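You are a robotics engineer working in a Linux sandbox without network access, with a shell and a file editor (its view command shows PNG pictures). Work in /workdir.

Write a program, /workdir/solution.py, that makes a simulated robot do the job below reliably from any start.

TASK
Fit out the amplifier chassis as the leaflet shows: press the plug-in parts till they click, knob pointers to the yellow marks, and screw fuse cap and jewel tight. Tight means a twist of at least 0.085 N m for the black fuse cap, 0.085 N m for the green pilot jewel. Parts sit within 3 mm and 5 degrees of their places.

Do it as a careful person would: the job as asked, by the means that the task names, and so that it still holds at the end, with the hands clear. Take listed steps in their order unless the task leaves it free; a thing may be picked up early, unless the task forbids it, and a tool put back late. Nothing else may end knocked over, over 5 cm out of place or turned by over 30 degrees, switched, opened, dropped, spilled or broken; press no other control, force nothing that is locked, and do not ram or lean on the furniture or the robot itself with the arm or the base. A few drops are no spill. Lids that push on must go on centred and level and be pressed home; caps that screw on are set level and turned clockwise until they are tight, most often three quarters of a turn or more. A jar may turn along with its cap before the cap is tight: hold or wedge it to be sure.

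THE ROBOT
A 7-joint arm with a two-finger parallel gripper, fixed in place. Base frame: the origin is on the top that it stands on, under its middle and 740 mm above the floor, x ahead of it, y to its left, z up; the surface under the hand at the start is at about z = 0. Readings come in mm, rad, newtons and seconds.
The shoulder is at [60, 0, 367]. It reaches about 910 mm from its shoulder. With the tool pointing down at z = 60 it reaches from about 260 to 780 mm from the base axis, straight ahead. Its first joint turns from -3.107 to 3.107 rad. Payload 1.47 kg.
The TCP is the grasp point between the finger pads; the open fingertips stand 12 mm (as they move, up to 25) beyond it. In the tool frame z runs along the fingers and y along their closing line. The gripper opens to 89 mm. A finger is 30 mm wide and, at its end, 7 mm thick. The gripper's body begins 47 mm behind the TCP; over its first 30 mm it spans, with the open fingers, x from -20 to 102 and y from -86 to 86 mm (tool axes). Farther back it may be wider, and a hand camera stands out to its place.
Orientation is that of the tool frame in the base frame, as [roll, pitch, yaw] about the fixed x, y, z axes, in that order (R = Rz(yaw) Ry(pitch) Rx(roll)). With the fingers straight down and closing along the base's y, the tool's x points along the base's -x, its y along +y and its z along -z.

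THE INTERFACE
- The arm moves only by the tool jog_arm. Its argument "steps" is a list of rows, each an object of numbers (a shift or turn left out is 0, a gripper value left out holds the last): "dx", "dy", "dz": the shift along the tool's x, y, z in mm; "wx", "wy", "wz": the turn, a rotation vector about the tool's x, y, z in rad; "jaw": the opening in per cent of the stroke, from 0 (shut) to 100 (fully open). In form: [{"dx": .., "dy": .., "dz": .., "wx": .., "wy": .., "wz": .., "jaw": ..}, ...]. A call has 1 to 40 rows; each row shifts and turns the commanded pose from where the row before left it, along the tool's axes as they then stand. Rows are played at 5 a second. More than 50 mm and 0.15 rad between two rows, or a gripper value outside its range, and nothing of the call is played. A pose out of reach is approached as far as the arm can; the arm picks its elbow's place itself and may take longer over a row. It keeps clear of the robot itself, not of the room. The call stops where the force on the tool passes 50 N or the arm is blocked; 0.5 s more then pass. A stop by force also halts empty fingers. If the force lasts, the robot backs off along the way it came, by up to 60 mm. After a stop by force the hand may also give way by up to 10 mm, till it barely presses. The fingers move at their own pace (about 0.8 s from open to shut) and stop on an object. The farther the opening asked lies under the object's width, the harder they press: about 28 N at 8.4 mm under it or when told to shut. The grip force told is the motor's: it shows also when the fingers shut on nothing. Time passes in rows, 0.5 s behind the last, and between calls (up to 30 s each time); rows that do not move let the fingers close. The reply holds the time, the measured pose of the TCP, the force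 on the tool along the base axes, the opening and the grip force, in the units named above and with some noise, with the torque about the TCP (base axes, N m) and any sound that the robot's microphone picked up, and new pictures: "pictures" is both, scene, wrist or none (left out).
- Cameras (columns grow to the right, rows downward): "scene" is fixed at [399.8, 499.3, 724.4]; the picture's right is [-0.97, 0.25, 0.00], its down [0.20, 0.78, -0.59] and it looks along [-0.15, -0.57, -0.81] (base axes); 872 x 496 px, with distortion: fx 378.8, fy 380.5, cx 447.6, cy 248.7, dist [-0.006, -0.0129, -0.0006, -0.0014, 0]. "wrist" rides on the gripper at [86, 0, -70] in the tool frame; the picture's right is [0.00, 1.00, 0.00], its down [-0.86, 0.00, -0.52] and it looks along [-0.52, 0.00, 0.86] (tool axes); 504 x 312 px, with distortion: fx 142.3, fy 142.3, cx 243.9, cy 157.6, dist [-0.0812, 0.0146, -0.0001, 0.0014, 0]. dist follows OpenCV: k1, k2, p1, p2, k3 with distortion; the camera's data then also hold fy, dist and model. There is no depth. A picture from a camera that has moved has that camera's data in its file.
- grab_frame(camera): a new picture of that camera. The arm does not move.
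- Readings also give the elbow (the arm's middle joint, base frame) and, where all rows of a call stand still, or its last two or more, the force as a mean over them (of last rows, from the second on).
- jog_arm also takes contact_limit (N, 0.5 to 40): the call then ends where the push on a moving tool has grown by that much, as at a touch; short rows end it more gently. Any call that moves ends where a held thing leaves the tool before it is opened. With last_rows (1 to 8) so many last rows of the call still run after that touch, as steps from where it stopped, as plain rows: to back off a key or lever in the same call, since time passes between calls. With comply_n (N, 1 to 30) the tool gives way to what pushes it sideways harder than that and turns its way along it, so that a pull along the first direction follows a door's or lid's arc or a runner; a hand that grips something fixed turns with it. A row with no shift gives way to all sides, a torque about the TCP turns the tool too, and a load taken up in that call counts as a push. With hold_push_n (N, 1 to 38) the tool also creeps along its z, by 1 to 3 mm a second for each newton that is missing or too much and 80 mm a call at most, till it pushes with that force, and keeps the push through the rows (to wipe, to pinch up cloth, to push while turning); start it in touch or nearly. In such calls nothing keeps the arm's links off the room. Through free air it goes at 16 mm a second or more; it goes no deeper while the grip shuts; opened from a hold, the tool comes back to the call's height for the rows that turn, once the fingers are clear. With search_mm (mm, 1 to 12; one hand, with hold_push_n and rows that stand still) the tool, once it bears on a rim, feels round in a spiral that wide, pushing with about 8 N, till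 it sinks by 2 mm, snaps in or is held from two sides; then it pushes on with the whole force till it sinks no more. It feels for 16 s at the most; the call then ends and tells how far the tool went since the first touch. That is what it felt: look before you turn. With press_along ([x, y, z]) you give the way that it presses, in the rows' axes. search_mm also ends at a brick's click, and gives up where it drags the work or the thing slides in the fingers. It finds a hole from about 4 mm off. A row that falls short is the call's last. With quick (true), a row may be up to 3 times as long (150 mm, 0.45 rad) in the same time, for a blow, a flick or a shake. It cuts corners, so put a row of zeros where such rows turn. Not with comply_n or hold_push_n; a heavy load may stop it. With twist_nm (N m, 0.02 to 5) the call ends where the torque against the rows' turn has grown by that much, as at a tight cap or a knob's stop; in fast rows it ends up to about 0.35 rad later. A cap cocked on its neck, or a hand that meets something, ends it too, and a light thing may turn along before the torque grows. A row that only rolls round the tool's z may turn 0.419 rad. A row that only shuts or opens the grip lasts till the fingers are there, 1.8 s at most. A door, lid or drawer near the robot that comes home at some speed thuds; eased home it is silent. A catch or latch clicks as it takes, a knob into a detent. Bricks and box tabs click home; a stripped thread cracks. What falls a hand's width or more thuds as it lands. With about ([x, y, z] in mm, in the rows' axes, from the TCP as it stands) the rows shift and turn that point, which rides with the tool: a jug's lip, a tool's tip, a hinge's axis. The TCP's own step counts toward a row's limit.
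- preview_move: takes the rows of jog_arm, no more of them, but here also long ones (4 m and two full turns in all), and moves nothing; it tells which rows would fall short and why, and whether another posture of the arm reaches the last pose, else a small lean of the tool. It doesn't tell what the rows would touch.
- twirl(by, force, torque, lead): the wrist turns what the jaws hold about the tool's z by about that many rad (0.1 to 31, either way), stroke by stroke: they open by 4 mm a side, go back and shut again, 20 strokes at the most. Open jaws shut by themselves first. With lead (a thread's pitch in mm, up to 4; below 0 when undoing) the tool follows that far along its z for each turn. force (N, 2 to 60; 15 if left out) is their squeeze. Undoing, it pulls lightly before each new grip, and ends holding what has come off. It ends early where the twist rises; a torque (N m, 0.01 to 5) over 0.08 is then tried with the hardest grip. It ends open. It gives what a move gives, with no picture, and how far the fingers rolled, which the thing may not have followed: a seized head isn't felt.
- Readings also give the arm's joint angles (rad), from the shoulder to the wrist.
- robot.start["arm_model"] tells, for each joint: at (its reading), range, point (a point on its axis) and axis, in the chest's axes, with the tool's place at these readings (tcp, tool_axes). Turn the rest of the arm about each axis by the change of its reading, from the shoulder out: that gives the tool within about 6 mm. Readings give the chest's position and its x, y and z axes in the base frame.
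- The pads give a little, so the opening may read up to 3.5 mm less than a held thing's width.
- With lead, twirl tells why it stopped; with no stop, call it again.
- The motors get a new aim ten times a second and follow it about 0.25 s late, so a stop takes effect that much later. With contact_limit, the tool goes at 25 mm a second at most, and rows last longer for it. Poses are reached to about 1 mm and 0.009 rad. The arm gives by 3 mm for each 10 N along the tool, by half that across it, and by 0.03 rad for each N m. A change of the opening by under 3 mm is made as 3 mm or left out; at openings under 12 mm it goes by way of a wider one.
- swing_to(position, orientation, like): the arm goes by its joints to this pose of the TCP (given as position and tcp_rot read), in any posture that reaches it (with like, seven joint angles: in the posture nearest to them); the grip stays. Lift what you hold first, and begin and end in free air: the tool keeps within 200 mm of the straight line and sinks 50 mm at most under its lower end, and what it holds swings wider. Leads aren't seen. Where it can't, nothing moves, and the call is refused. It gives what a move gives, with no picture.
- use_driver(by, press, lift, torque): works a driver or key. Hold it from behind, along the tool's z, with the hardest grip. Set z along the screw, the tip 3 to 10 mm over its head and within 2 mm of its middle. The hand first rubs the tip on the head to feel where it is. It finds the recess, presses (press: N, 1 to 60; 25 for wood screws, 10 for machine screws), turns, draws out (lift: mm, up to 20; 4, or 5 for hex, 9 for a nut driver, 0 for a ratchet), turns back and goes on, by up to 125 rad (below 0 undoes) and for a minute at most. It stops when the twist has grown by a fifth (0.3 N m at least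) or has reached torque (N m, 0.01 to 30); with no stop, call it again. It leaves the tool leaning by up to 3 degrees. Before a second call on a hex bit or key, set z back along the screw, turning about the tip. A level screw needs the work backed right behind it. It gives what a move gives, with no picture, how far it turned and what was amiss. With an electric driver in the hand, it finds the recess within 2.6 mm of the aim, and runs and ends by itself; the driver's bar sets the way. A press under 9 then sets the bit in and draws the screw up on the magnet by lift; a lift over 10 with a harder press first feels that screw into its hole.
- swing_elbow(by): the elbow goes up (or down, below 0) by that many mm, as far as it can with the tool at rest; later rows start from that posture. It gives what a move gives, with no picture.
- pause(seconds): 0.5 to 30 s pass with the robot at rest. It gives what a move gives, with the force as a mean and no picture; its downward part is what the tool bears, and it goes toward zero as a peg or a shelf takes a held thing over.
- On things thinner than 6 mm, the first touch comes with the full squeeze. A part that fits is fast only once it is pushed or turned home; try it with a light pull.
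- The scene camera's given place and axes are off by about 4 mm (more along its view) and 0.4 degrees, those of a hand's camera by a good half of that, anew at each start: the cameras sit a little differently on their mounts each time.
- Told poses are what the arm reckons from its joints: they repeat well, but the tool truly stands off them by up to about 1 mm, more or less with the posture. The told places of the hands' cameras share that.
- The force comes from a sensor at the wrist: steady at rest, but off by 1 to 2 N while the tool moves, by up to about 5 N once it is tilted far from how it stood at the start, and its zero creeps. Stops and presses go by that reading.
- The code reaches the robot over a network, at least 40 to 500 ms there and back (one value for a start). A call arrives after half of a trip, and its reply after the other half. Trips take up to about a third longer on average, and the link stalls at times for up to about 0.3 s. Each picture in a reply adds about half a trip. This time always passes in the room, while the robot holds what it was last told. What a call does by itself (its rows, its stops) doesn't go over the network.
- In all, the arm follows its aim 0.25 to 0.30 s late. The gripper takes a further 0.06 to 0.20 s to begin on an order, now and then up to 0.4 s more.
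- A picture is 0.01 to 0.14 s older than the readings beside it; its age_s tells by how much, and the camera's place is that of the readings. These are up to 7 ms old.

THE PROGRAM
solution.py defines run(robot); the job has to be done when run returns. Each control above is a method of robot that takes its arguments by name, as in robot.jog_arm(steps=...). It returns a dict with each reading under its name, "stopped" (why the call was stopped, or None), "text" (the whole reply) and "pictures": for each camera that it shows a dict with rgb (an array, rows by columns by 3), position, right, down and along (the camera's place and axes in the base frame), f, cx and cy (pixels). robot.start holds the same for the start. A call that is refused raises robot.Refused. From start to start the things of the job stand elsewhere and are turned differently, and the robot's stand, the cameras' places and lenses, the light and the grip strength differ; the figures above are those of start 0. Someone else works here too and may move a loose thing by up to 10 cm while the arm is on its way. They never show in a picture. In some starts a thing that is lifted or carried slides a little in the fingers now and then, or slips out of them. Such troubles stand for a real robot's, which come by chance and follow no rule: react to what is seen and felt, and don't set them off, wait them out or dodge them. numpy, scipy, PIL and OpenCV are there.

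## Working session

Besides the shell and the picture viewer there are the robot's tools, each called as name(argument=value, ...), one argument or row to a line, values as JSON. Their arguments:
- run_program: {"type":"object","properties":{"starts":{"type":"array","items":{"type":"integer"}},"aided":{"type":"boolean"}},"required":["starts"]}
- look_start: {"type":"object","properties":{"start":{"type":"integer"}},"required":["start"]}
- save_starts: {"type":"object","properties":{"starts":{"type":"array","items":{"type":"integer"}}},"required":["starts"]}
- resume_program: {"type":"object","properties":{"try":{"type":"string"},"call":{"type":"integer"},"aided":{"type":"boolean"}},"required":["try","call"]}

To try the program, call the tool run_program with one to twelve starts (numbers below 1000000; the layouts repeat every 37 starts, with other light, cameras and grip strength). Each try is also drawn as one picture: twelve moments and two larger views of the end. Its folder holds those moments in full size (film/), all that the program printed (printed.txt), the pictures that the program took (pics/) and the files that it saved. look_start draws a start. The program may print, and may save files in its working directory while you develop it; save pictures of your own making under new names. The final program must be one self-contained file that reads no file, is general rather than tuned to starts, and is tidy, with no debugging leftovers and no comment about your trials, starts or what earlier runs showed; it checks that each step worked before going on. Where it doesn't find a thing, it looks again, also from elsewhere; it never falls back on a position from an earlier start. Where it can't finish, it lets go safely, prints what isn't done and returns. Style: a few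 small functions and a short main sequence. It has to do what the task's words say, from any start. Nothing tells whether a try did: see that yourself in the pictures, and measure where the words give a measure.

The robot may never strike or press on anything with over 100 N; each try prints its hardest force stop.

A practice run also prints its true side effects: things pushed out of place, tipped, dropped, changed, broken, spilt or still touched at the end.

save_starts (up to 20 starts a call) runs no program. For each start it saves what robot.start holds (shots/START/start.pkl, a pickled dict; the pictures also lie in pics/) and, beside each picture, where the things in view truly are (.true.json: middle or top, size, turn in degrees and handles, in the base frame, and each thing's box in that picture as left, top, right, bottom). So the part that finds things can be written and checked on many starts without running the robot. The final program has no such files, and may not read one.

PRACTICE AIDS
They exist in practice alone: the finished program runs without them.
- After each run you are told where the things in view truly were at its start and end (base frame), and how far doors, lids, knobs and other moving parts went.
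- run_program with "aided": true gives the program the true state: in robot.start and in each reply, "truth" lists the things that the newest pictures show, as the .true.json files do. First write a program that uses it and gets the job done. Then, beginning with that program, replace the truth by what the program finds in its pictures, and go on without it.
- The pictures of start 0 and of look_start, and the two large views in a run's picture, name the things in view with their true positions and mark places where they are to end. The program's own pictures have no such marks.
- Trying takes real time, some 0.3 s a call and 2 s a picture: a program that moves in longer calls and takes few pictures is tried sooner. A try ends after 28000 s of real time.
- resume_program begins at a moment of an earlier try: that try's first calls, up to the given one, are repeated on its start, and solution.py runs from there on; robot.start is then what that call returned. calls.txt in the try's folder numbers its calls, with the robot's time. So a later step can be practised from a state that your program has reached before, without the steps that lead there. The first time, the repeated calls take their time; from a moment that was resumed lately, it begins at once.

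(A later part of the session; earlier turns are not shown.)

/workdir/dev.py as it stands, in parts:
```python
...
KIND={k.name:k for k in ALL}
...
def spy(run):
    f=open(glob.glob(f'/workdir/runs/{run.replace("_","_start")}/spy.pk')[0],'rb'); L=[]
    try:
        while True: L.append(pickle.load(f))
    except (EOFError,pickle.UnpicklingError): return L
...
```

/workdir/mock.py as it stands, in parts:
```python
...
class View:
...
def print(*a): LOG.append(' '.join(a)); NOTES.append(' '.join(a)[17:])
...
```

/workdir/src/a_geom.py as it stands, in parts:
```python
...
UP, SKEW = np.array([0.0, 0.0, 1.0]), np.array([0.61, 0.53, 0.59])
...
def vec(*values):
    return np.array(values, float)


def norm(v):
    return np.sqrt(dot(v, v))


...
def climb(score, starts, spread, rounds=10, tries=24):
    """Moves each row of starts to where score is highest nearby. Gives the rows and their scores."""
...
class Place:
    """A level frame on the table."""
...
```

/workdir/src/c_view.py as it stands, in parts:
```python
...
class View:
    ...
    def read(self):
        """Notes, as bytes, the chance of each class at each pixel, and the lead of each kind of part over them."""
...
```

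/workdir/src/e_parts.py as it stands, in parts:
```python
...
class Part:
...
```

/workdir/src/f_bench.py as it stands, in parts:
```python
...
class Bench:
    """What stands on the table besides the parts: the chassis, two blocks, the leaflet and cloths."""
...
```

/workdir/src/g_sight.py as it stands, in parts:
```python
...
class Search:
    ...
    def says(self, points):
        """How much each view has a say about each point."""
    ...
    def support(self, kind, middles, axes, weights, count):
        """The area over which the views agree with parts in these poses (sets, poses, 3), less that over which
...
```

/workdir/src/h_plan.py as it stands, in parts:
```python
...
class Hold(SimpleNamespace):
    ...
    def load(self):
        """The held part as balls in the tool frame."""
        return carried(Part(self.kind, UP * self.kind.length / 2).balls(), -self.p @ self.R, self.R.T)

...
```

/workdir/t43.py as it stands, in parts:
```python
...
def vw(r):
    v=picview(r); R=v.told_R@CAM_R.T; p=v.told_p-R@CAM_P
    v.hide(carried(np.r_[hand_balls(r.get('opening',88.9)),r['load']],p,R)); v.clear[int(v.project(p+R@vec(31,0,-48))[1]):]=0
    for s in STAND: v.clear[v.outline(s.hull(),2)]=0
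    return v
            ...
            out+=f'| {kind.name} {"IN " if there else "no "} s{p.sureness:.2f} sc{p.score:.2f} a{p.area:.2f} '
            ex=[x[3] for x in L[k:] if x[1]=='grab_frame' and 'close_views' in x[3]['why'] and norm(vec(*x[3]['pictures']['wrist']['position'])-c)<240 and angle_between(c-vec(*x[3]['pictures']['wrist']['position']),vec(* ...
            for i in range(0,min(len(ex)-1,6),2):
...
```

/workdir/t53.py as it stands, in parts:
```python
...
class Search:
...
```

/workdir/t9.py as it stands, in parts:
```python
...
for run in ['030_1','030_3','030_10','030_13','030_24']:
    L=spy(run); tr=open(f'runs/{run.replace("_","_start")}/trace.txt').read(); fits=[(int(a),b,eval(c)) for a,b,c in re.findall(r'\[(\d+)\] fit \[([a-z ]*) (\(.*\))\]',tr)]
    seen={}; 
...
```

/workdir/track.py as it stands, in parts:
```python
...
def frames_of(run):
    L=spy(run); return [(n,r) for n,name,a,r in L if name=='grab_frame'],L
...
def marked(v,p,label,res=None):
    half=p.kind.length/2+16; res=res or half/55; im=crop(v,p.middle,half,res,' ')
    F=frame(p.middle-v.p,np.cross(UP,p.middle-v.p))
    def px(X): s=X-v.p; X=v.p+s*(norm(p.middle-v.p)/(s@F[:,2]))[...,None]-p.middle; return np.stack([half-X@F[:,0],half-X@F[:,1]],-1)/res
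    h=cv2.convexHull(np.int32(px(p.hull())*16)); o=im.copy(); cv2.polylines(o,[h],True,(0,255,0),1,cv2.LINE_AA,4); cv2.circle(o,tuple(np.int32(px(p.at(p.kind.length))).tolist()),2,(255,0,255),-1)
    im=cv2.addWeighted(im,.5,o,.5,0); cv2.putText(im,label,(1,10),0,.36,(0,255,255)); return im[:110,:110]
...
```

```bash
cd /workdir && export OMP_NUM_THREADS=1 OPENBLAS_NUM_THREADS=1 && nproc && free -g | head -2 && cat > t54.py <<'EOF'
exec(open('dev.py').read())
for s in range(149,161):
    L=spy(f'036_{s}')
    for i,(n,name,a,r) in enumerate(L):
        if name=='label':
            G=[x for x in L[:i] if x[1]=='grab_frame' and x[0]>r['first']]
            T=[t for g in G[-2:] for t in g[3].get('truth',[]) if t['name'].endswith(r['kind'])]
            T=sorted(T,key=lambda t:norm(vec(*t['centre'])-r['middle']))[:1]
            print(s,n,r['kind'],r['middle'].round(0),r['axis'].round(2),f"dot{r['dot']:.2f}",len(G),[(t['centre'],t.get('tilt'),t.get('yaw')) for t in T])
    if s==149: print(T)
EOF
python3 t54.py | awk '{k=$1" "$3" "$4; if(k!=p||1)print; p=k}' | cut -c1-150 | head -90; cat t49.py; grep -n "END_NET" -A1 src/z_weights.py | cut -c1-150
```

```text
1
               total        used        free      shared  buff/cache   available
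Mem:               3           0           3           0           0           3
149 84 capacitor [ 156. -413.   15.] [ 1. -0.  0.] dot1.00 2 [([155.0, -414.0, 15.0], 90, -90.0)]
149 107 capacitor [ 160. -411.   31.] [-0. -0. -1.] dot-1.00 2 [([160.0, -412.0, 31.0], 180, -118.0)]
149 114 capacitor [ 160. -411.   31.] [-0. -0. -1.] dot-1.00 2 [([160.0, -412.0, 31.0], 180, -118.0)]
149 121 capacitor [ 160. -411.   31.] [-0. -0. -1.] dot-1.00 2 [([160.0, -412.0, 31.0], 180, -118.0)]
149 145 capacitor [ 160. -413.   15.] [-1. -0.  0.] dot1.00 2 [([160.0, -414.0, 15.0], 90, -90.0)]
149 174 capacitor [ 158. -411.   31.] [0. 0. 1.] dot1.00 2 [([159.0, -412.0, 31.0], 0, 141.0)]
149 205 screening can [ 91. 533.  14.] [ 0.86 -0.51  0.  ] dot1.00 2 [([92.0, 531.0, 14.0], 90, 60.0)]
149 227 screening can [103. 536.  28.] [-1.   -0.06  0.  ] dot-0.70 2 [([93.0, 534.0, 32.0], 180, 166.0)]
149 313 link plug [  30. -407.   12.] [-0.86 -0.52  0.  ] dot1.00 2 []
149 338 link plug [  32. -405.    7.] [-0.13 -0.16 -0.98] dot-0.98 2 []
149 345 link plug [  32. -405.   12.] [ 0. -0. -1.] dot0.98 2 []
149 352 link plug [  32. -404.    8.] [-0.25  0.97  0.  ] dot-0.85 2 []
149 402 link plug [  39. -406.   12.] [-0.54 -0.84  0.  ] dot1.00 2 []
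149 425 link plug [  36. -406.   12.] [0. 0. 1.] dot1.00 2 []
149 454 fuse cap [  62. -308.   14.] [ 0.  0. -1.] dot1.00 2 []
149 461 fuse cap [  62. -308.   14.] [ 0.  0. -1.] dot1.00 2 []
149 470 fuse cap [  62. -307.   14.] [-0. -0. -1.] dot1.00 2 []
[]
150 80 capacitor [  57. -512.   15.] [-1. -0.  0.] dot1.00 2 [([57.0, -511.0, 15.0], 90, 90.0)]
150 104 capacitor [  54. -511.   31.] [-0. -0. -1.] dot-1.00 2 [([54.0, -510.0, 31.0], 180, 11.0)]
150 111 capacitor [  55. -511.   31.] [-0. -0. -1.] dot-1.00 2 [([54.0, -510.0, 31.0], 180, 11.0)]
150 118 capacitor [  54. -511.   31.] [-0. -0. -1.] dot-1.00 2 [([54.0, -510.0, 31.0], 180, 11.0)]
150 148 screening can [424. 308.  32.] [-0.  0. -1.] dot1.00 2 []
150 155 screening can [425. 308.  32.] [ 0.  0. -1.] dot1.00 2 []
150 162 screening can [425. 308.  32.] [-0. -0. -1.] dot1.00 2 []
150 186 screening can [420. 305.  14.] [-0.51  0.86  0.  ] dot1.00 2 [([419.0, 306.0, 14.0], 90, 30.0)]
150 211 screening can [423. 311.  32.] [0. 0. 1.] dot1.00 2 [([422.0, 313.0, 32.0], 0, 166.0)]
150 252 link plug [-121. -347.   12.] [-0.87 -0.5   0.  ] dot1.00 2 [([-120.0, -345.0, 12.0], 91, 122.0)]
150 284 link plug [-111. -350.   12.] [ 0. -0. -1.] dot1.00 2 [([-111.0, -349.0, 13.0], 180, -130.0)]
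150 291 link plug [-112. -350.    7.] [-0.19  0.13 -0.97] dot-0.97 2 []
150 298 link plug [-112. -351.    8.] [-1.   -0.03  0.  ] dot-0.95 2 []
150 323 link plug [-111. -346.   10.] [0.65 0.76 0.  ] dot-0.85 2 []
150 336 link plug [-112. -349.   12.] [-0.1   0.99  0.  ] dot0.68 4 [([-112.0, -349.0, 12.0], 91, -1.0)]
150 343 link plug [-112. -350.   12.] [-0.07  1.    0.  ] dot1.00 2 [([-112.0, -349.0, 12.0], 91, -1.0)]
150 372 fuse cap [-127. -243.   14.] [ 0.  0. -1.] dot1.00 2 []
150 379 fuse cap [-127. -243.   14.] [-0.  0. -1.] dot1.00 2 []
150 387 fuse cap [-127. -243.   14.] [-0. -0. -1.] dot1.00 2 []
150 410 fuse cap [-134. -245.   10.] [0.9  0.44 0.  ] dot1.00 2 []
150 439 fuse cap [-130. -242.   14.] [0. 0. 1.] dot1.00 2 []
150 469 knob [493. 377.  13.] [ 0.52 -0.84 -0.16] dot1.00 2 [([493.0, 378.0, 12.0], 98, -167.0)]
150 493 knob [495. 381.  10.] [ 0.  0. -1.] dot1.00 2 [([495.0, 382.0, 10.0], 180, -37.0)]
150 500 knob [495. 381.  10.] [ 0.  0. -1.] dot1.00 2 [([495.0, 382.0, 10.0], 180, -37.0)]
150 507 knob [495. 381.  10.] [ 0. -0. -1.] dot1.00 2 [([495.0, 382.0, 10.0], 180, -37.0)]
151 76 capacitor [  34. -480.   15.] [-1.    0.01  0.  ] dot1.00 2 [([35.0, -479.0, 15.0], 90, 90.0)]
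151 99 capacitor [  37. -480.   31.] [-0. -0. -1.] dot-1.00 2 [([37.0, -480.0, 31.0], 180, 134.0)]
151 106 capacitor [  37. -480.   31.] [-0. -0. -1.] dot-1.00 2 [([37.0, -480.0, 31.0], 180, 134.0)]
151 113 capacitor [  36. -480.   31.] [-0. -0. -1.] dot-1.00 2 [([37.0, -480.0, 31.0], 180, 134.0)]
151 135 capacitor [  36. -474.   15.] [-1.    0.01  0.  ] dot1.00 2 [([37.0, -474.0, 15.0], 90, 89.0)]
151 160 capacitor [  37. -482.   31.] [0. 0. 1.] dot1.00 2 [([37.0, -481.0, 31.0], 0, -9.0)]
151 191 screening can [-137. -343.   14.] [ 0.5  -0.87  0.  ] dot1.00 2 [([-136.0, -343.0, 14.0], 90, 30.0)]
151 226 screening can [-129. -346.   32.] [-0. -0. -1.] dot1.00 6 []
151 233 screening can [-133. -345.   32.] [-0.  0. -1.] dot1.00 2 []
151 251 screening can [-137. -344.   32.] [ 0.  0. -1.] dot1.00 6 []
151 285 link plug [ -45. -440.   12.] [-1.    0.06  0.  ] dot1.00 2 []
151 308 link plug [ -44. -440.   12.] [ 0.  0. -1.] dot1.00 2 []
151 315 link plug [ -43. -441.    8.] [ 0.43 -0.06 -0.9 ] dot-0.90 2 []
151 334 link plug [ -44. -440.    7.] [ 0.2   0.21 -0.96] dot-0.93 6 []
151 355 link plug [ -37. -440.   12.] [ 0.  0. -1.] dot1.00 2 []
151 362 link plug [ -37. -440.    8.] [ 0.99 -0.15  0.  ] dot-0.87 2 []
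151 398 link plug [ -38. -438.   12.] [ 1.  -0.1  0. ] dot1.00 2 []
151 422 link plug [ -37. -440.   12.] [0. 0. 1.] dot1.00 2 []
151 451 fuse cap [ -52. -372.   14.] [ 0.  0. -1.] dot1.00 2 []
151 458 fuse cap [ -51. -373.   14.] [-0. -0. -1.] dot1.00 2 []
151 465 fuse cap [ -51. -372.   14.] [ 0. -0. -1.] dot1.00 2 []
151 496 knob [633. 299.  13.] [-0.54 -0.83 -0.16] dot1.00 2 []
151 517 knob [633. 305.  10.] [ 0.  0. -1.] dot1.00 2 []
151 524 knob [632. 304.  10.] [ 0. -0. -1.] dot1.00 2 []
151 531 knob [633. 304.  10.] [ 0.  0. -1.] dot1.00 2 []
151 553 knob [637. 293.  13.] [ 0.07  0.98 -0.16] dot1.00 2 []
151 576 knob [638. 300.  10.] [0. 0. 1.] dot1.00 2 []
152 87 capacitor [ 81. 481.  15.] [0.51 0.86 0.  ] dot1.00 2 [([81.0, 481.0, 15.0], 90, -30.0)]
152 112 capacitor [ 80. 482.  31.] [-0. -0. -1.] dot-1.00 2 [([80.0, 481.0, 31.0], 180, -124.0)]
152 119 capacitor [ 79. 482.  31.] [-0. -0. -1.] dot-1.00 2 [([80.0, 481.0, 31.0], 180, -124.0)]
152 126 capacitor [ 79. 482.  31.] [-0. -0. -1.] dot-1.00 2 [([80.0, 481.0, 31.0], 180, -124.0)]
152 155 screening can [ 87. 364.  14.] [-0.51  0.86  0.  ] dot1.00 2 [([88.0, 364.0, 14.0], 90, -151.0)]
152 362 fuse cap [ 279. -224.   10.] [0.03 1.   0.  ] dot1.00 2 []
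152 390 fuse cap [ 277. -219.   14.] [0. 0. 1.] dot1.00 2 []
153 85 capacitor [ 174. -316.   15.] [ 1.   -0.01  0.  ] dot1.00 2 [([174.0, -316.0, 15.0], 90, -90.0)]
153 113 capacitor [ 179. -317.   31.] [-0. -0. -1.] dot-1.00 2 [([178.0, -317.0, 31.0], 180, -119.0)]
153 120 capacitor [ 179. -316.   31.] [-0. -0. -1.] dot-1.00 2 [([178.0, -317.0, 31.0], 180, -119.0)]
153 127 capacitor [ 179. -317.   31.] [-0. -0. -1.] dot-1.00 2 [([178.0, -317.0, 31.0], 180, -119.0)]
153 149 capacitor [ 178. -318.   15.] [-1.    0.01  0.  ] dot1.00 2 [([177.0, -318.0, 15.0], 90, 90.0)]
153 180 capacitor [ 178. -318.   31.] [0. 0. 1.] dot1.00 2 [([177.0, -318.0, 31.0], 0, 97.0)]
153 210 screening can [ 84. 401.  14.] [0.87 0.5  0.  ] dot1.00 2 [([84.0, 401.0, 14.0], 90, 120.0)]
153 235 screening can [ 88. 403.  30.] [-1.   -0.04  0.  ] dot-0.72 2 [([80.0, 402.0, 32.0], 180, 44.0)]
153 247 screening can [ 85. 400.  29.] [-0.92  0.4   0.  ] dot-0.75 4 [([80.0, 402.0, 32.0], 180, 44.0)]
153 254 screening can [ 82. 400.  29.] [-0.69  0.49 -0.53] dot0.83 2 [([80.0, 402.0, 32.0], 180, 44.0)]
153 310 link plug [ 350. -324.   12.] [-0.9  -0.44  0.  ] dot1.00 2 []
153 340 link plug [ 354. -328.    7.] [ 0.17  0.16 -0.97] dot-0.97 2 []
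153 413 link plug [ 357. -320.   12.] [0. 0. 1.] dot1.00 2 []
exec(open('dev.py').read())
seats=[(k,s,h) for k,ss,h,*_ in LEAFLET for s in ss]
for run in sorted(glob.glob(f'runs/{sys.argv[1]}_*')):
    L=spy(run[5:].replace('start','')); last={}; ch=None
    for n,name,a,r in L:
        T=r.get('truth',[])
        for t in T:
            if 'chassis' in t['name']: ch=Place(*t['centre'][:2],np.radians(t['yaw']))
        if r.get('belief') and r['belief'][2] is not None: cb=Place(*r['belief'][2])
        for t in T:
            k=tkind(t)
            if not k or 'cb' not in dir(): continue
            x=cb.take(vec(*t['centre']))
            for i,(kk,s,h) in enumerate(seats):
                if kk is k and norm(x[:2]-s)<8 and x[2]>55: last[i]=(x-vec(*s,h+k.length/2),t['tilt'],t['yaw']-np.degrees(cb.pose[2]),n)
    print(run[-3:],' '.join(f'{seats[i][0].name[:3]}{norm(last[i][0][:2]):.0f}/{last[i][0][2]:+.0f}/t{last[i][1]}' if i in last else f'{seats[i][0].name[:3]}?' for i in range(20)))
282:END_NET = dict(channels=24, layers="bbdbbdbb", outputs=11, weights="""
283-{Wp48S^xk9=GL@E0stWa761SMbT8$j;26ph;Q#=71RTqJ%^=N4_M+!gHyFW>a|Z~{q7zfBec2EFrA*)iMRjm+ft7+Vl_XTXAt{&|5|h;ocBueOd^*1TxE!mj
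```

```bash
cd /workdir && cat track.py && cat paint2.py && cat net2.py
```

```text
from dev import *
RUNS=[os.path.basename(os.path.dirname(f)).replace('_start','_') for f in sorted(glob.glob('runs/03[1-9]*/spy.pk')+glob.glob('runs/0[4-9]*/spy.pk'))]
def frames_of(run):
    L=spy(run); return [(n,r) for n,name,a,r in L if name=='grab_frame'],L
def mk(n,m,a,s,src): p=Part(KIND[n],np.array(m,float),np.array(a,float)); p.sureness=s; p.src=src; p.true=True; return p
def bel(b): return [mk(n,m,a,s,'placed' if s==1 else 'seen') for n,m,a,s in b[0]]+[mk(n,m,a,1,'fitted') for n,m,a in b[1]]
def track(run):
    F,L=frames_of(run); s=int(run.split('_')[1])
    B=[b for n,name,a,r in L if name=='belief' for b in [r['belief']]]
    if not B: return None
    first=bel(B[0]); ch0=B[0][2]
    if s%37!=35: P0,d=labs(37+s%37)
    else:
        P0=bel(B[0]); m=[r['mount'] for n,r in F if r['mount'].any()][0]; b=Bench([wview(dict(r['pictures']['wrist'],rgb=cv2.imdecode(r['pictures']['wrist']['rgb'],1)),88.9,m) for n,r in F[:17]],Place(*ch0)); d=dict(blocks=[x.pose for x in b.blocks],front=b.front.pose)
    pool=[p for b in B for p in bel(b)]+[p for n,r in F for p in bel(r['belief']) if p.src!='seen']
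    off=np.median([q.middle-p.middle for p in P0 for q in first if q.kind is p.kind and p.true is True and norm(p.middle-q.middle)<5],0)*(1,1,0)
    state=[]
    for p in P0:
        q=[q for q in first if q.kind is p.kind and norm(q.middle-p.middle-off)<4 and q.axis@p.axis>.97 and p.true is not True]
        state.append(mk(p.kind.name,(q[0].middle if q else p.middle+off),p.axis,1,'layout')); state[-1].true=p.true
    layout=list(state); out=[]; mount=[r['mount'] for n,r in F if r['mount'].any()][0]; tpool={}
    c0=[t for n,r in F for t in r['truth'] if 'chassis' in t['name']][0]
    for n,r in F:
        b=bel(r['belief']); held=[k for k in KINDS if len(r['load']) and abs(r['load'][0,3]-k.radius)<.01]; new=[]; vague=[]
        pic=r['pictures']['wrist']; cp=vec(*pic['position']); al=vec(*pic['along']); tcp=cp+vec(pic['right'],pic['down'],pic['along']).T@(CAM_R.T@-CAM_P)
        for k in KINDS:
            got=[]; want=ALL.count(k); prev=[p for p in state if p.kind is k]; isheld=k in held; lost=0
            for t in r['truth']:
                if tkind(t) is k:
                    c=vec(*t['centre'])+off; tl=np.radians(t['tilt'])
                    if isheld and norm(c-tcp)<k.length/2+25: continue
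                    m=[p for p in prev+layout+sorted([p for p in pool if p.kind is k],key=lambda p:-p.sureness) if p.kind is k and norm(p.middle-c)<(2 if p in prev else 7) and abs(np.arccos(np.clip(p.axis[2],-1,1))-tl)<.22]
                    if m and m[0] in prev: got.append(m[0])
                    elif t['tilt']<3 or t['tilt']>177: got.append(mk(k.name,c,UP*np.sign(90-t['tilt']),1,'truth'))
                    elif m: got.append(mk(k.name,c,m[0].axis,1,'truth+'+m[0].src)); got[-1].true=m[0].true
                    else: vague.append((c,k)); lost+=1
            near=lambda p,Q,d:[q for q in Q if q.kind is k and norm(p.middle-q.middle)<d]
            big=k.length>40
            rest=[(near(p,prev,.01) or [p])[0] for p in b if p.kind is k and p.src!='seen' and not big]
            if not isheld or want>1: rest+=sorted([p for p in prev if not(big and unit(p.middle-cp)@al>.8)],key=lambda p:not near(p,b,12))
            if want==1 and not big and not got and not isheld:
                sure=[p for p in b if p.kind is k and p.src=='seen' and p.sureness>.3]
                if sure and not(near(sure[0],prev,15)): rest=sure+rest
            for p in rest:
                if len(got)+lost<want-isheld and not near(p,got,15) and all(norm(c-p.middle)>15 for c,kk in vague if kk is k): got.append(p)
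            new+=got
        state=new; c=[t for t in r['truth'] if 'chassis' in t['name']]
        moved=bool(c) and (norm(vec(*c[0]['centre'])-c0['centre'])>1.5 or abs(c[0]['yaw']-c0['yaw'])>.5)
        missing=[k.name for k in KINDS if ALL.count(k)==1 and k.length<40 and k not in held and not any(p.kind is k for p in state) and not any(kk is k for c,kk in vague)]
        out.append(dict(n=n,r=r,parts=list(state),vague=vague,moved=moved,missing=missing,tcp=tcp))
    ope=88.9; op={}
    for n,name,a,r in L:
        ope=r.get('opening',ope); op[n]=ope
    for f in out: f['opening']=op[f['n']]
    return dict(frames=out,ch=Place(*ch0),off=off,mount=mount,blocks=[Place(*(vec(*x)+off)) for x in d['blocks']],front=Place(*(vec(*d['front'])+off)))
View.read0=View.read
def lightview(f,T):
    pic=dict(f['r']['pictures']['wrist']); pic['rgb']=cv2.imdecode(pic['rgb'],1); View.read=lambda self:0
    try: v=wview(pic,f['opening'],T['mount'])
    finally: View.read=View.read0
    R=v.told_R@CAM_R.T; p=v.told_p-R@CAM_P
    if len(f['r']['load']): ld=f['r']['load']+(0,0,0,6); v.hide(carried(ld,p,R))
    return v
def instances(T):
    I={}
    for f in T['frames']:
        for p in f['parts']: I.setdefault(id(p),(p,[]))[1].append(f)
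    return list(I.values())
def marked(v,p,label,res=None):
    half=p.kind.length/2+16; res=res or half/55; im=crop(v,p.middle,half,res,' ')
    F=frame(p.middle-v.p,np.cross(UP,p.middle-v.p))
    def px(X): s=X-v.p; X=v.p+s*(norm(p.middle-v.p)/(s@F[:,2]))[...,None]-p.middle; return np.stack([half-X@F[:,0],half-X@F[:,1]],-1)/res
    h=cv2.convexHull(np.int32(px(p.hull())*16)); o=im.copy(); cv2.polylines(o,[h],True,(0,255,0),1,cv2.LINE_AA,4); cv2.circle(o,tuple(np.int32(px(p.at(p.kind.length))).tolist()),2,(255,0,255),-1)
    im=cv2.addWeighted(im,.5,o,.5,0); cv2.putText(im,label,(1,10),0,.36,(0,255,255)); return im[:110,:110]
def best_frames(p,fs,T,k=2):
    c=[]
    for f in fs:
        pic=f['r']['pictures']['wrist']; s=p.middle-vec(*pic['position'])
        if unit(s)@vec(*pic['along'])>.62 and norm(s)<420: c.append((norm(s),f))
    out=[]
    for d,f in sorted(c,key=lambda x:x[0]):
        v=lightview(f,T)
        if v.pick(v.clear,p.hull()).mean()>.9: out.append((f,v))
        if len(out)==k: break
    return out
def cached(run):
    T=pickle.load(open(f'data/track_{run}.pk','rb')); P=[]
    for n,m,a,src,tr in T['parts']: P.append(mk(n,m,a,1,src)); P[-1].true=tr; P[-1].i=len(P)-1
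    R=dict(frames_of(run)[0])
    for f in T['frames']: f['r']=R[f['n']]; f['parts']=[P[i] for i in f['parts']]; f['vague']=[(c,KIND[k]) for c,k in f['vague']]
    T.update(parts=P,ch=Place(*T['ch']),blocks=[Place(*x) for x in T['blocks']],front=Place(*T['front'])); return T
def store(run,T):
    P=T.get('parts') or [p for p,fs in instances(T)]; ix={id(p):i for i,p in enumerate(P)}
    pickle.dump(dict(T,parts=[(p.kind.name,p.middle,p.axis,p.src,p.true) for p in P],ch=T['ch'].pose,blocks=[x.pose for x in T['blocks']],front=T['front'].pose,
        frames=[dict(f,r=None,parts=[ix[id(p)] for p in f['parts']],vague=[(c,k.name) for c,k in f['vague']]) for f in T['frames']]),open(f'data/track_{run}.pk','wb'))
def tracked(): return [f[11:-3] for f in sorted(glob.glob('data/track_*.pk'))]
if __name__=='__main__':
    for run in RUNS[int(sys.argv[1])::2]:
        if os.path.exists(f'data/track_{run}.pk'): continue
        T=track(run)
        if not T: print(run,'none'); continue
        F=T['frames']; I=instances(T); store(run,T)
        print(run,T['off'],len(F),'vague',sum(bool(f['vague']) for f in F),'moved',sum(f['moved'] for f in F),'missing',sum(bool(f['missing']) for f in F),'inst',len(I),[(p.kind.name,p.src,len(fs)) for p,fs in I if p.src=='seen'])
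from track import *
import paint as PA
BAD={'031_75':[50],'031_77':[43,44],'031_78':[38,39,40,41,42,43,49,50,51,52],'032_111':[36]}
BAD1={'032_110':[20],'033_128':[22]} if 'first' in sys.argv else {}
def support(p,ch,blocks,fitted):
    low=p.middle[2]-p.kind.drop(p.axis); x=ch.take(p.middle)
    if abs(x[0])<190 and abs(x[1])<100: return 4 if fitted else 3
    if low>14: return 1
    return 2 if low>3 else 0
def records(v,L,P,ch,blocks,key,rng):
    R=[]; C=(L.astype(int)-5)//3
    for p in P:
        k=KINDS.index(p.kind); m=v.outline(p.hull(),1)&(C==k); n=m.sum()
        if n>=6:
            y,x=np.nonzero(m); fitted=p.axis[2]>.99 and min(norm(ch.take(p.middle)[:2]-s) for s in PREAMPS+OUTPUTS+[RECTIFIER,LINK,PILOT,FUSE]+CLAMPS+SHAFTS)<6
            R.append((x.mean(),y.mean(),k,0 if p.axis[2]>.9 else 2 if p.axis[2]<-.9 else 1,support(p,ch,blocks,fitted),hash((key,)+tuple(np.round(p.middle/12).tolist()))%10**9,n,norm(p.middle-v.p),v.p[2]))
    y,x=np.nonzero(L[::8,::8]<255)
    for i in rng.choice(len(x),14) if len(x) else []: R.append((8*x[i],8*y[i],11,0,0,0,0,0,v.p[2]))
    return R
def do_run(run):
    T=cached(run); rng=np.random.default_rng(0); X=[]; R=[]; bad=BAD.get(run,[])+BAD1.get(run,[]); ch=T['ch']; s=int(run.split('_')[1])
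    V=[lightview(f,T) for f in T['frames'][:17]]; rays=PA.rays_of(V[0]); wood=PA.wood_of(V,ch); ns=[]
    for j,f in enumerate(T['frames']):
        if f['moved'] or f['missing'] or len(T['frames'])>120 and (j<17 or j%2): continue
        v=lightview(f,T); L=PA.paint(v,rays,ch,T['blocks'],T['front'],[p for p in f['parts'] if p.i not in bad],wood)
        if run[:3]=='031' and any(p.i in bad for p in f['parts']): continue
        for c,k,extra in [(c,k,8) for c,k in f['vague']]+[(p.middle,p.kind,25) for p in f['parts'] if p.i in bad]:
            r=np.hypot(k.radius,k.length/2)+extra; L[v.outline(c+r*unit(grid(*[[-1,-.4,.4,1]]*3)))]=255
        R+=[(len(X),)+r for r in records(v,L,f['parts'],ch,T['blocks'],s%37,rng)]; X.append(np.dstack([v.rgb,L])); ns.append(f['n'])
    np.save(f'data/r{run}_xy.npy',np.array(X)); np.save(f'data/r{run}_rec.npy',np.array(R)); np.save(f'data/r{run}_ns.npy',ns)
def do_old(s):
    V,ch,T=data(s); P,d=labs(s); XY=np.load(f'data/{s}_xy.npy',mmap_mode='r'); rng=np.random.default_rng(0)
    np.save(f'data/{s}_rec.npy',np.array([(i,)+r for i,v in enumerate(V) for r in records(v,XY[i,...,3],P,ch,None,s%37,rng)]))
if __name__=='__main__':
    h=int(sys.argv[1]); t=time.time()
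    for run in [r for r in tracked() if not('new' in sys.argv and os.path.exists(f'data/r{r}_xy.npy')) and not('coll' in sys.argv and r[:3]=='031')][h::2]: do_run(run); print(run,round(time.time()-t),flush=True)
    for s in STARTS[h::2]:
        if not os.path.exists(f'data/{s}_rec.npy'): do_old(s)
from net import *
import net,os,collections
H,W=312,504
class Data2:
    def __init__(s,files):
        s.fd=[os.open(f,os.O_RDONLY) for f in files]; s.head=[np.load(f,mmap_mode='r').offset for f in files]
        R=s.R=np.concatenate([np.c_[np.full(len(r),a),r] for a,f in enumerate(files) for r in [np.load(f.replace('_xy','_rec'))]])
        kind=R[:,4].astype(int); w=np.zeros(len(R)); pk=f4([1.1,1.1,1,2.4,2.2,1,1.3,1.6,1.2,1,1.2,3.5])
        for k in range(NK+1):
            I=np.flatnonzero(kind==k)
            if k==NK: w[I]=1
            else:
                r=R[I]; view=np.clip(260/r[:,9],0,1.3)**1.5*np.clip(r[:,8]/np.median(r[:,8]),.2,1.2)**.5; grp=r[:,5]*8+r[:,6]
                inst=np.unique(np.c_[grp,r[:,7]],axis=0,return_inverse=True)[1].ravel(); x=view/np.bincount(inst,view)[inst]**.65
                for g in np.unique(grp): m=grp==g; x[m]*=x[m].sum()**-.5
                w[I]=x
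            w[I]*=pk[k]/w[I].sum()
        s.w=w/w.sum(); s.kind=kind; s.hard=np.full(len(R),np.nan); s.reweigh()
    def reweigh(s):
        w=s.w.copy()
        for k in range(NK+1):
            I=(s.kind==k); h=s.hard[I]
            if np.isfinite(h).sum()>200: m=np.nanmean(h); x=w[I]*np.clip(np.where(np.isfinite(h),h,m)/m,.15,5)**.6; w[I]=x*w[I].sum()/x.sum()
        s.cum=np.cumsum(w/w.sum())
    def batch(s,rng,n=4,size=80):
        I=np.empty((n*size,n*size,3),f4); L=np.empty((n*size,n*size),np.uint8); s.last=np.minimum(np.searchsorted(s.cum,rng.random(n*n)),len(s.R)-1)
        for j,i in enumerate(s.last):
            a,b,x,y=s.R[i,:4]; a=int(a); sp=5+np.sqrt(s.R[i,8])/5; x+=rng.normal()*sp; y+=rng.normal()*sp; y0=int(np.clip(y-60,0,H-120))
            X=np.frombuffer(os.pread(s.fd[a],120*W*4,s.head[a]+(int(b)*H+y0)*W*4),np.uint8).reshape(120,W,4); y-=y0
            t=rng.uniform(0,6.283); z=np.exp(rng.normal()*.13); A=z*np.array([[np.cos(t),-np.sin(t)],[np.sin(t),np.cos(t)]])*[rng.choice([-1,1]),1]
            if rng.random()<.4: t=np.round(t/np.pi*2)*np.pi/2; A=np.round([[np.cos(t),-np.sin(t)],[np.sin(t),np.cos(t)]])*[rng.choice([-1,1]),1]
            o=np.round(np.array([x,y])-A@[size/2,size/2]); M=np.c_[A,o]
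            im=cv2.warpAffine(X,M,(size,size),flags=cv2.INTER_CUBIC|cv2.WARP_INVERSE_MAP,borderMode=cv2.BORDER_REPLICATE)[...,:3].astype(f4)
            lab=cv2.warpAffine(X,M,(size,size),flags=cv2.INTER_NEAREST|cv2.WARP_INVERSE_MAP,borderValue=(0,0,0,255))[...,3]
            if rng.random()<.15: im=cv2.GaussianBlur(im,(0,0),rng.uniform(.4,.9))
            im=(im/128)**f4(np.exp(rng.normal()*.04))*f4(128*np.exp(rng.normal()*.1+rng.normal()*f4([.03,0,-.03])+rng.normal(size=3)*.008))
            if rng.random()<.3: im+=rng.standard_normal(im.shape,f4)*f4(rng.uniform(0,3.5))
            r,c=j//n*size,j%n*size; I[r:r+size,c:c+size]=im; L[r:r+size,c:c+size]=lab
            L[r:r+2,c:c+size]=L[r+size-2:r+size,c:c+size]=L[r:r+size,c:c+2]=L[r:r+size,c+size-2:c+size]=255
        return np.clip(I,0,255),L
    def note(s,g):
        e=np.abs(g[:NC]).sum(0).reshape(4,40,4,40).sum((1,3)).ravel(); h=s.hard[s.last]; s.hard[s.last]=np.where(np.isfinite(h),.5*h+.5*e,e)
def widen(P,plan,C,rng):
    Q=init(C,plan,rng); c=len(P['sb'])
    for k,v in P.items():
        if k[0]=='w': Q[k][:c]=0; Q[k][:c,:c]=v; Q[k][c:]*=.4
        elif k=='h': Q[k][:]=0; Q[k][:,:c]=v
        elif k=='hb': Q[k]=v
        else: Q[k][:c]=v
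    return Q
if __name__=='__main__':
    name,C,steps,lr,src=sys.argv[1],int(sys.argv[2]),int(sys.argv[3]),float(sys.argv[4]),sys.argv[5]; opt=dict(a.split('=') for a in sys.argv[6:])
    files=[f for f in sorted(glob.glob('data/*_xy.npy')) if os.path.exists(f.replace('_xy','_rec')) and '_109' not in f and '_146' not in f]; hold=[f for f in files if any(h in f for h in opt.get('hold','none').split(','))]
    D=Data2([f for f in files if f not in hold]); rng=np.random.default_rng(int(opt.get('seed',0))); val=[]; print(len(D.R),'records',flush=True)
    if hold: DV=Data2(hold); r2=np.random.default_rng(5); val=[(lambda I,L:(I.astype(np.uint8),L))(*DV.batch(r2)) for _ in range(50)]
    P,plan=pickle.load(open(src,'rb')); P=widen(P,plan,C,rng) if C>len(P['sb']) else P
    soap=Soap(P); t0=time.time(); acc=np.zeros(2); every=max(steps//20,50)
    for it in range(1,steps+1):
        Q=quant(P) if it>steps*.92 else P
        I,L=D.batch(rng); keep=[]; z=forward(Q,plan,I,keep); l1,l2,g,*_=loss(z,L); D.note(g); G=backward(Q,plan,keep,g); acc+=(l1,l2)
        soap.step(P,G,lr*min(it/300,1)*(.01+.99*min(1,(1-it/steps)/.7)))
        if it%500==0: D.reweigh()
        if it%every==0:
            vl=np.zeros(2); inter=np.zeros(NC); uni=np.zeros(NC)+1e-9
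            for I,L in val:
                a,b,_,p,T,w=loss(forward(Q,plan,I),L); vl+=(a,b); ok=w>0; h=(p.argmax(0)==np.arange(NC)[:,None])&ok; t=(T.argmax(0)==np.arange(NC)[:,None])&ok; inter+=(h&t).sum(1); uni+=(h|t).sum(1)
            print(it,round(time.time()-t0),(acc[0]/every).round(3),(vl[0]/max(len(val),1)).round(3),(100*inter/uni).round().astype(int),flush=True); acc[:]=0
            pickle.dump((Q if it==steps else P,plan),open(f'data/{name}.net','wb')); np.save(f'data/{name}_hard.npy',np.c_[D.R,D.hard]); pickle.dump([f for f in files if f not in hold],open(f'data/{name}_files.pk','wb'))
```

```bash
cd /workdir && export OMP_NUM_THREADS=1 OPENBLAS_NUM_THREADS=1 && cat > t55.py <<'EOF'
exec(open('t43.py').read().split("if __name__")[0])
# true poses of the parts in the examine views of later runs -> data/ex_RUN.pk : (kind, middle, axis, [frame numbers], how)
def upside_fit(kind,V,B,start):
    S=Search(V,B); w=S.says(start[None])
    x,sc=climb(lambda x:S.support(kind,x,0*x-UP,w,300)[0],start[None],vec(3,3,0),8,16); return x[0]
for run in sys.argv[1:]:
    L=spy(run); out=[]; B=None
    bel=[i for i,x in enumerate(L) if x[1]=='belief']
    if run[:3]=='036':
        V=[x[3] for x in L[:bel[0]] if x[1]=='grab_frame']; B=Bench([vw(dict(r,mount=V[-1]['mount'])) for r in V],Place(*L[bel[0]][3]['belief'][2]))
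        tr=[l for l in open(f'runs/{run.replace("_","_start")}/trace.txt')]
        down=None
        import re
        for l in tr:
            m=re.match(r'\[(\d+)\] (\w+) <([a-z ]+) \[([^\]]*)\] (up|\[[^\]]*\])',l)
            if m and m[2]=='put':
                if down: down['end']=down.get('end',int(m[1])); out.append(down)
                down=None
                if m[5]=='up': down=dict(kind=m[3],spot=np.array(m[4].split(),float),n=int(m[1]))
            elif down and 'end' not in down and re.match(r'\[(\d+)\] (take|!! flip|survey)',l): down['end']=int(l[1:l.index(']')])
        if down: down.setdefault('end',10**6); out.append(down)
        res=[]
        for d in out:
            k=KIND[d['kind']]
            lab=[x[3] for x in L if x[1]=='label' and d['n']<x[0]<=d['end'] and x[3]['kind']==k.name]
            G=[x for x in L if x[1]=='grab_frame' and d['n']<x[0]<=d['end']+6 and (x[0]<=d['end'] and 'close_views' in x[3]['why'] or 'take' in x[3]['why'])]
            T=[t for g in G for t in g[3].get('truth',[]) if t['name'].endswith(k.name) and norm(vec(*t['centre'])-d['spot'])<12]
            if not G: continue
            if lab and lab[0]['axis'][2]>.9: continue
            V=[vw(g[3]) for g in G if 'close_views' in g[3]['why']]
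            if not V: continue
            c=upside_fit(k,V,B,d['spot'])
            print(run,k.name,d['spot'],'fit',c-d['spot'],'truth',[(vec(*t['centre'])-c,t['tilt']) for t in T[:1]],len(G),[round(x['dot'],2) for x in lab])
            res.append((k.name,c,-UP,[g[0] for g in G],[(t['centre'],t['tilt']) for t in T[:1]]))
        pickle.dump(res,open(f'data/ex_{run}.pk','wb'))
EOF
time python3 t55.py 036_{149..160}
```

```text
036_149 capacitor [ 157.7 -412.    31. ] fit [2.36 0.86 0.  ] truth [(array([-0.06, -0.86,  0.  ]), 180)] 7 [np.float64(-1.0), np.float64(-1.0), np.float64(-1.0)]
036_149 screening can [ 93.  533.4  32. ] fit [0.16 1.23 0.  ] truth [(array([-0.16, -0.63,  0.  ]), 180)] 4 [np.float64(-0.7)]
036_149 link plug [  38.  -405.3   12.5] fit [-5.52  0.63  0.  ] truth [] 7 [np.float64(-0.98), np.float64(0.98), np.float64(-0.85)]
036_149 link plug [  38.  -405.3   12.5] fit [-9.83  0.49  0.  ] truth [] 5 []
036_149 fuse cap [  63.7 -306.6   14. ] fit [-1.75 -1.2   0.  ] truth [] 9 [np.float64(1.0), np.float64(1.0), np.float64(1.0)]
036_150 capacitor [  56.7 -509.9   31. ] fit [-2.39 -1.4   0.  ] truth [(array([-0.31,  1.3 ,  0.  ]), 180)] 9 [np.float64(-1.0), np.float64(-1.0), np.float64(-1.0)]
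036_150 screening can [423.4 310.8  32. ] fit [ 1.13 -2.72  0.  ] truth [] 7 [np.float64(1.0), np.float64(1.0), np.float64(1.0)]
036_150 link plug [-113.2 -340.4   12.5] fit [ 1.56 -9.38  0.  ] truth [(array([0.64, 0.78, 0.5 ]), 180)] 7 [np.float64(1.0), np.float64(-0.97), np.float64(-0.95)]
036_150 link plug [-113.2 -340.4   12.5] fit [ 0.78 -6.91  0.  ] truth [(array([ 0.42, -1.69, -0.5 ]), 91)] 11 [np.float64(-0.85), np.float64(0.68), np.float64(1.0)]
036_150 fuse cap [-127.4 -241.4   14. ] fit [ 0.16 -1.72  0.  ] truth [] 7 [np.float64(1.0), np.float64(1.0), np.float64(1.0)]
036_150 knob [494.  381.6   9.5] fit [ 0.78 -0.64  0.  ] truth [(array([0.22, 1.04, 0.5 ]), 180)] 6 [np.float64(1.0), np.float64(1.0), np.float64(1.0)]
036_151 capacitor [  36.4 -479.4   31. ] fit [ 0.23 -1.09  0.  ] truth [(array([0.37, 0.49, 0.  ]), 180)] 7 [np.float64(-1.0), np.float64(-1.0), np.float64(-1.0)]
036_151 screening can [-137.2 -342.8   32. ] fit [ 1.46 -1.43  0.  ] truth [] 17 [np.float64(1.0), np.float64(1.0), np.float64(1.0)]
036_151 link plug [ -35.5 -439.    12.5] fit [-8.22 -1.57  0.  ] truth [] 11 [np.float64(1.0), np.float64(-0.9), np.float64(-0.93)]
036_151 link plug [ -35.5 -439.    12.5] fit [-1.65 -0.62  0.  ] truth [] 9 [np.float64(1.0), np.float64(-0.87)]
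036_151 fuse cap [ -51.6 -368.7   14. ] fit [ 0.3  -3.46  0.  ] truth [] 9 [np.float64(1.0), np.float64(1.0), np.float64(1.0)]
036_151 knob [636.9 301.5   9.5] fit [-4.16  2.9   0.  ] truth [] 7 [np.float64(1.0), np.float64(1.0), np.float64(1.0)]
036_152 capacitor [ 80.5 481.9  31. ] fit [-0.97  0.23  0.  ] truth [(array([ 0.47, -1.13,  0.  ]), 180)] 9 [np.float64(-1.0), np.float64(-1.0), np.float64(-1.0)]
036_152 screening can [ 80.  361.9  32. ] fit [-1.44  3.12  0.  ] truth [(array([-0.56, -0.02,  0.  ]), 180)] 4 []
036_153 capacitor [ 176.8 -318.6   31. ] fit [1.97 1.8  0.  ] truth [(array([-0.77, -0.2 ,  0.  ]), 180)] 7 [np.float64(-1.0), np.float64(-1.0), np.float64(-1.0)]
036_153 screening can [ 81.  401.9  32. ] fit [-0.48 -0.1   0.  ] truth [(array([-0.52,  0.2 ,  0.  ]), 180)] 9 [np.float64(-0.72), np.float64(-0.75), np.float64(0.83)]
036_153 screening can [ 81.  401.9  32. ] fit [-0.69  9.14  0.  ] truth [] 7 []
036_153 link plug [ 356.8 -319.7   12.5] fit [-2.16 -7.58  0.  ] truth [] 7 [np.float64(-0.97)]
036_153 link plug [ 356.8 -319.7   12.5] fit [-1.48 -0.85  0.  ] truth [] 5 []
036_153 fuse cap [ 276.8 -319.2   14. ] fit [-1.43 -2.13  0.  ] truth [] 9 [np.float64(1.0), np.float64(1.0), np.float64(1.0)]
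036_154 capacitor [ 443.7 -319.9   31. ] fit [ 0.63 -2.58  0.  ] truth [(array([0.67, 0.48, 0.  ]), 180)] 9 [np.float64(-1.0), np.float64(-1.0), np.float64(-1.0)]
036_154 screening can [113.2 325.4  32. ] fit [-0.81 -0.84  0.  ] truth [(array([0.61, 1.44, 0.  ]), 180)] 7 [np.float64(-1.0), np.float64(-1.0), np.float64(1.0)]
036_154 link plug [ 143.8 -333.8   12.5] fit [-9.05 -7.76  0.  ] truth [] 14 [np.float64(-0.93), np.float64(-1.0)]
036_154 knob [ 97.5 664.9   9.5] fit [-0.55 -1.27  0.  ] truth [] 6 [np.float64(1.0), np.float64(1.0), np.float64(1.0)]
036_155 capacitor [ 79.9 480.5  31. ] fit [0.16 0.24 0.  ] truth [(array([-0.06, -0.74,  0.  ]), 180)] 7 [np.float64(-1.0), np.float64(-1.0), np.float64(-1.0)]
036_155 screening can [ 79.9 360.5  32. ] fit [ 4.72 -6.42  0.  ] truth [(array([-1.62, -1.08,  0.  ]), 180)] 4 []
036_155 fuse cap [ 260.3 -219.3   14. ] fit [-1.95 -2.35  0.  ] truth [] 9 [np.float64(1.0), np.float64(1.0), np.float64(1.0)]
036_156 capacitor [ 154.3 -418.    31. ] fit [ 1.9  -0.02  0.  ] truth [(array([-0.2 ,  1.02,  0.  ]), 180)] 9 [np.float64(-1.0), np.float64(-1.0), np.float64(-1.0)]
036_156 screening can [147.4 567.   32. ] fit [ 2.71 -1.56  0.  ] truth [(array([-2.11,  0.56,  0.  ]), 180)] 2 []
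036_156 link plug [  55.1 -408.8   12.5] fit [-6.43 -0.62  0.  ] truth [] 7 [np.float64(-0.89)]
036_156 fuse cap [ 313.9 -433.2   14. ] fit [-0.89 -1.5   0.  ] truth [] 7 [np.float64(1.0), np.float64(1.0), np.float64(1.0)]
036_157 capacitor [ 437.8 -319.8   31. ] fit [-1.1  1.1  0. ] truth [(array([ 0.3, -0.3,  0. ]), 180)] 7 [np.float64(-1.0), np.float64(-1.0), np.float64(-1.0)]
036_157 screening can [ 78.7 420.6  32. ] fit [ 0.64 -0.33  0.  ] truth [(array([-1.34, -0.27,  0.  ]), 180)] 9 [np.float64(-0.71), np.float64(-0.71), np.float64(-0.82)]
036_157 screening can [ 78.7 420.6  32. ] fit [ 2.45 -6.99  0.  ] truth [] 5 []
036_157 screening can [ 78.7 420.6  32. ] fit [ 0.16 -0.47  0.  ] truth [(array([-0.86, -0.13,  0.  ]), 180)] 7 []
036_157 link plug [ 157.8 -319.5   12.5] fit [-5.31 -3.18  0.  ] truth [] 13 [np.float64(1.0), np.float64(-0.98), np.float64(-0.79)]
036_157 fuse cap [ 157.8 -319.5   14. ] fit [-2.32 -1.82  0.  ] truth [] 9 [np.float64(1.0), np.float64(1.0), np.float64(1.0)]
036_158 capacitor [ 370.5 -336.8   31. ] fit [-2.44  0.19  0.  ] truth [(array([ 0.94, -0.39,  0.  ]), 180)] 9 [np.float64(-1.0), np.float64(-1.0), np.float64(-1.0)]
036_158 screening can [ 77.4 470.7  32. ] fit [-0.04 -0.27  0.  ] truth [(array([-0.36, -0.43,  0.  ]), 180)] 7 [np.float64(1.0), np.float64(-1.0), np.float64(1.0)]
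036_158 link plug [ 131.4 -316.6   12.5] fit [-7.   -0.53  0.  ] truth [] 8 [np.float64(-0.96)]
036_158 fuse cap [  12.1 -306.6   14. ] fit [-1.09  0.5   0.  ] truth [] 7 [np.float64(1.0), np.float64(1.0), np.float64(1.0)]
036_159 capacitor [ 421.5 -270.3   31. ] fit [ 0.68 -1.66  0.  ] truth [(array([-0.18,  0.96,  0.  ]), 180)] 7 [np.float64(-1.0), np.float64(-1.0), np.float64(-1.0)]
036_159 screening can [ 80.4 489.1  32. ] fit [ 3.09 -2.05  0.  ] truth [(array([-3.49,  0.95,  0.  ]), 180)] 10 [np.float64(1.0), np.float64(1.0)]
036_159 fuse cap [ 341.4 -270.6   14. ] fit [-0.32 -5.84  0.  ] truth [] 9 [np.float64(1.0), np.float64(1.0), np.float64(1.0)]
036_160 capacitor [ 203.7 -335.9   31. ] fit [6.22 4.27 0.  ] truth [(array([ 0.08, -0.37,  0.  ]), 180)] 9 [np.float64(-1.0), np.float64(-1.0), np.float64(-1.0)]
036_160 screening can [ 68.7 418.6  32. ] fit [-1.04 -1.11  0.  ] truth [] 19 [np.float64(1.0), np.float64(1.0), np.float64(1.0)]
036_160 link plug [ 403.4 -326.7   12.5] fit [-5.98 -4.66  0.  ] truth [] 9 [np.float64(1.0), np.float64(1.0), np.float64(1.0)]
036_160 fuse cap [ 440.6 -265.    14. ] fit [-2.95 -1.99  0.  ] truth [] 7 [np.float64(1.0), np.float64(1.0), np.float64(1.0)]
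036_160 knob [ 61.4 578.5   9.5] fit [ 0.1  -0.76  0.  ] truth [] 7 [np.float64(1.0)]
036_160 knob [ 61.4 578.5   9.5] fit [0.54 2.01 0.  ] truth [] 4 []
real	1m5.742s
user	1m4.592s
sys	0m2.231s
```

```bash
cd /workdir && export OMP_NUM_THREADS=1 OPENBLAS_NUM_THREADS=1 && cat > t56.py <<'EOF'
from track import *
ims=[]
for s in range(149,161):
    run=f'036_{s}'; R=dict(frames_of(run)[0]); seen=set(); keep=[]
    for name,c,a,ns,T in pickle.load(open(f'data/ex_{run}.pk','rb')):
        if T and T[0][1]!=180 or name in seen and not T: continue
        seen.add(name)
        if T and name=='screening can': c=vec(*T[0][0][:2],c[2])
        p=Part(KIND[name],c,a); keep.append((name,c,a,ns))
        for n in ns[:1]+ns[-2:-1]:
            r=R[n]; pic=dict(r['pictures']['wrist']); pic['rgb']=cv2.imdecode(pic['rgb'],1); View.read=lambda self:0
            ims.append(marked(View(pic,r['mount']),p,f'{s} {n}'))
    pickle.dump(keep,open(f'data/ud_{run}.pk','wb'))
tile(ims,'v/a.png',14)
EOF
python3 t56.py
```

```text
(no output)
```

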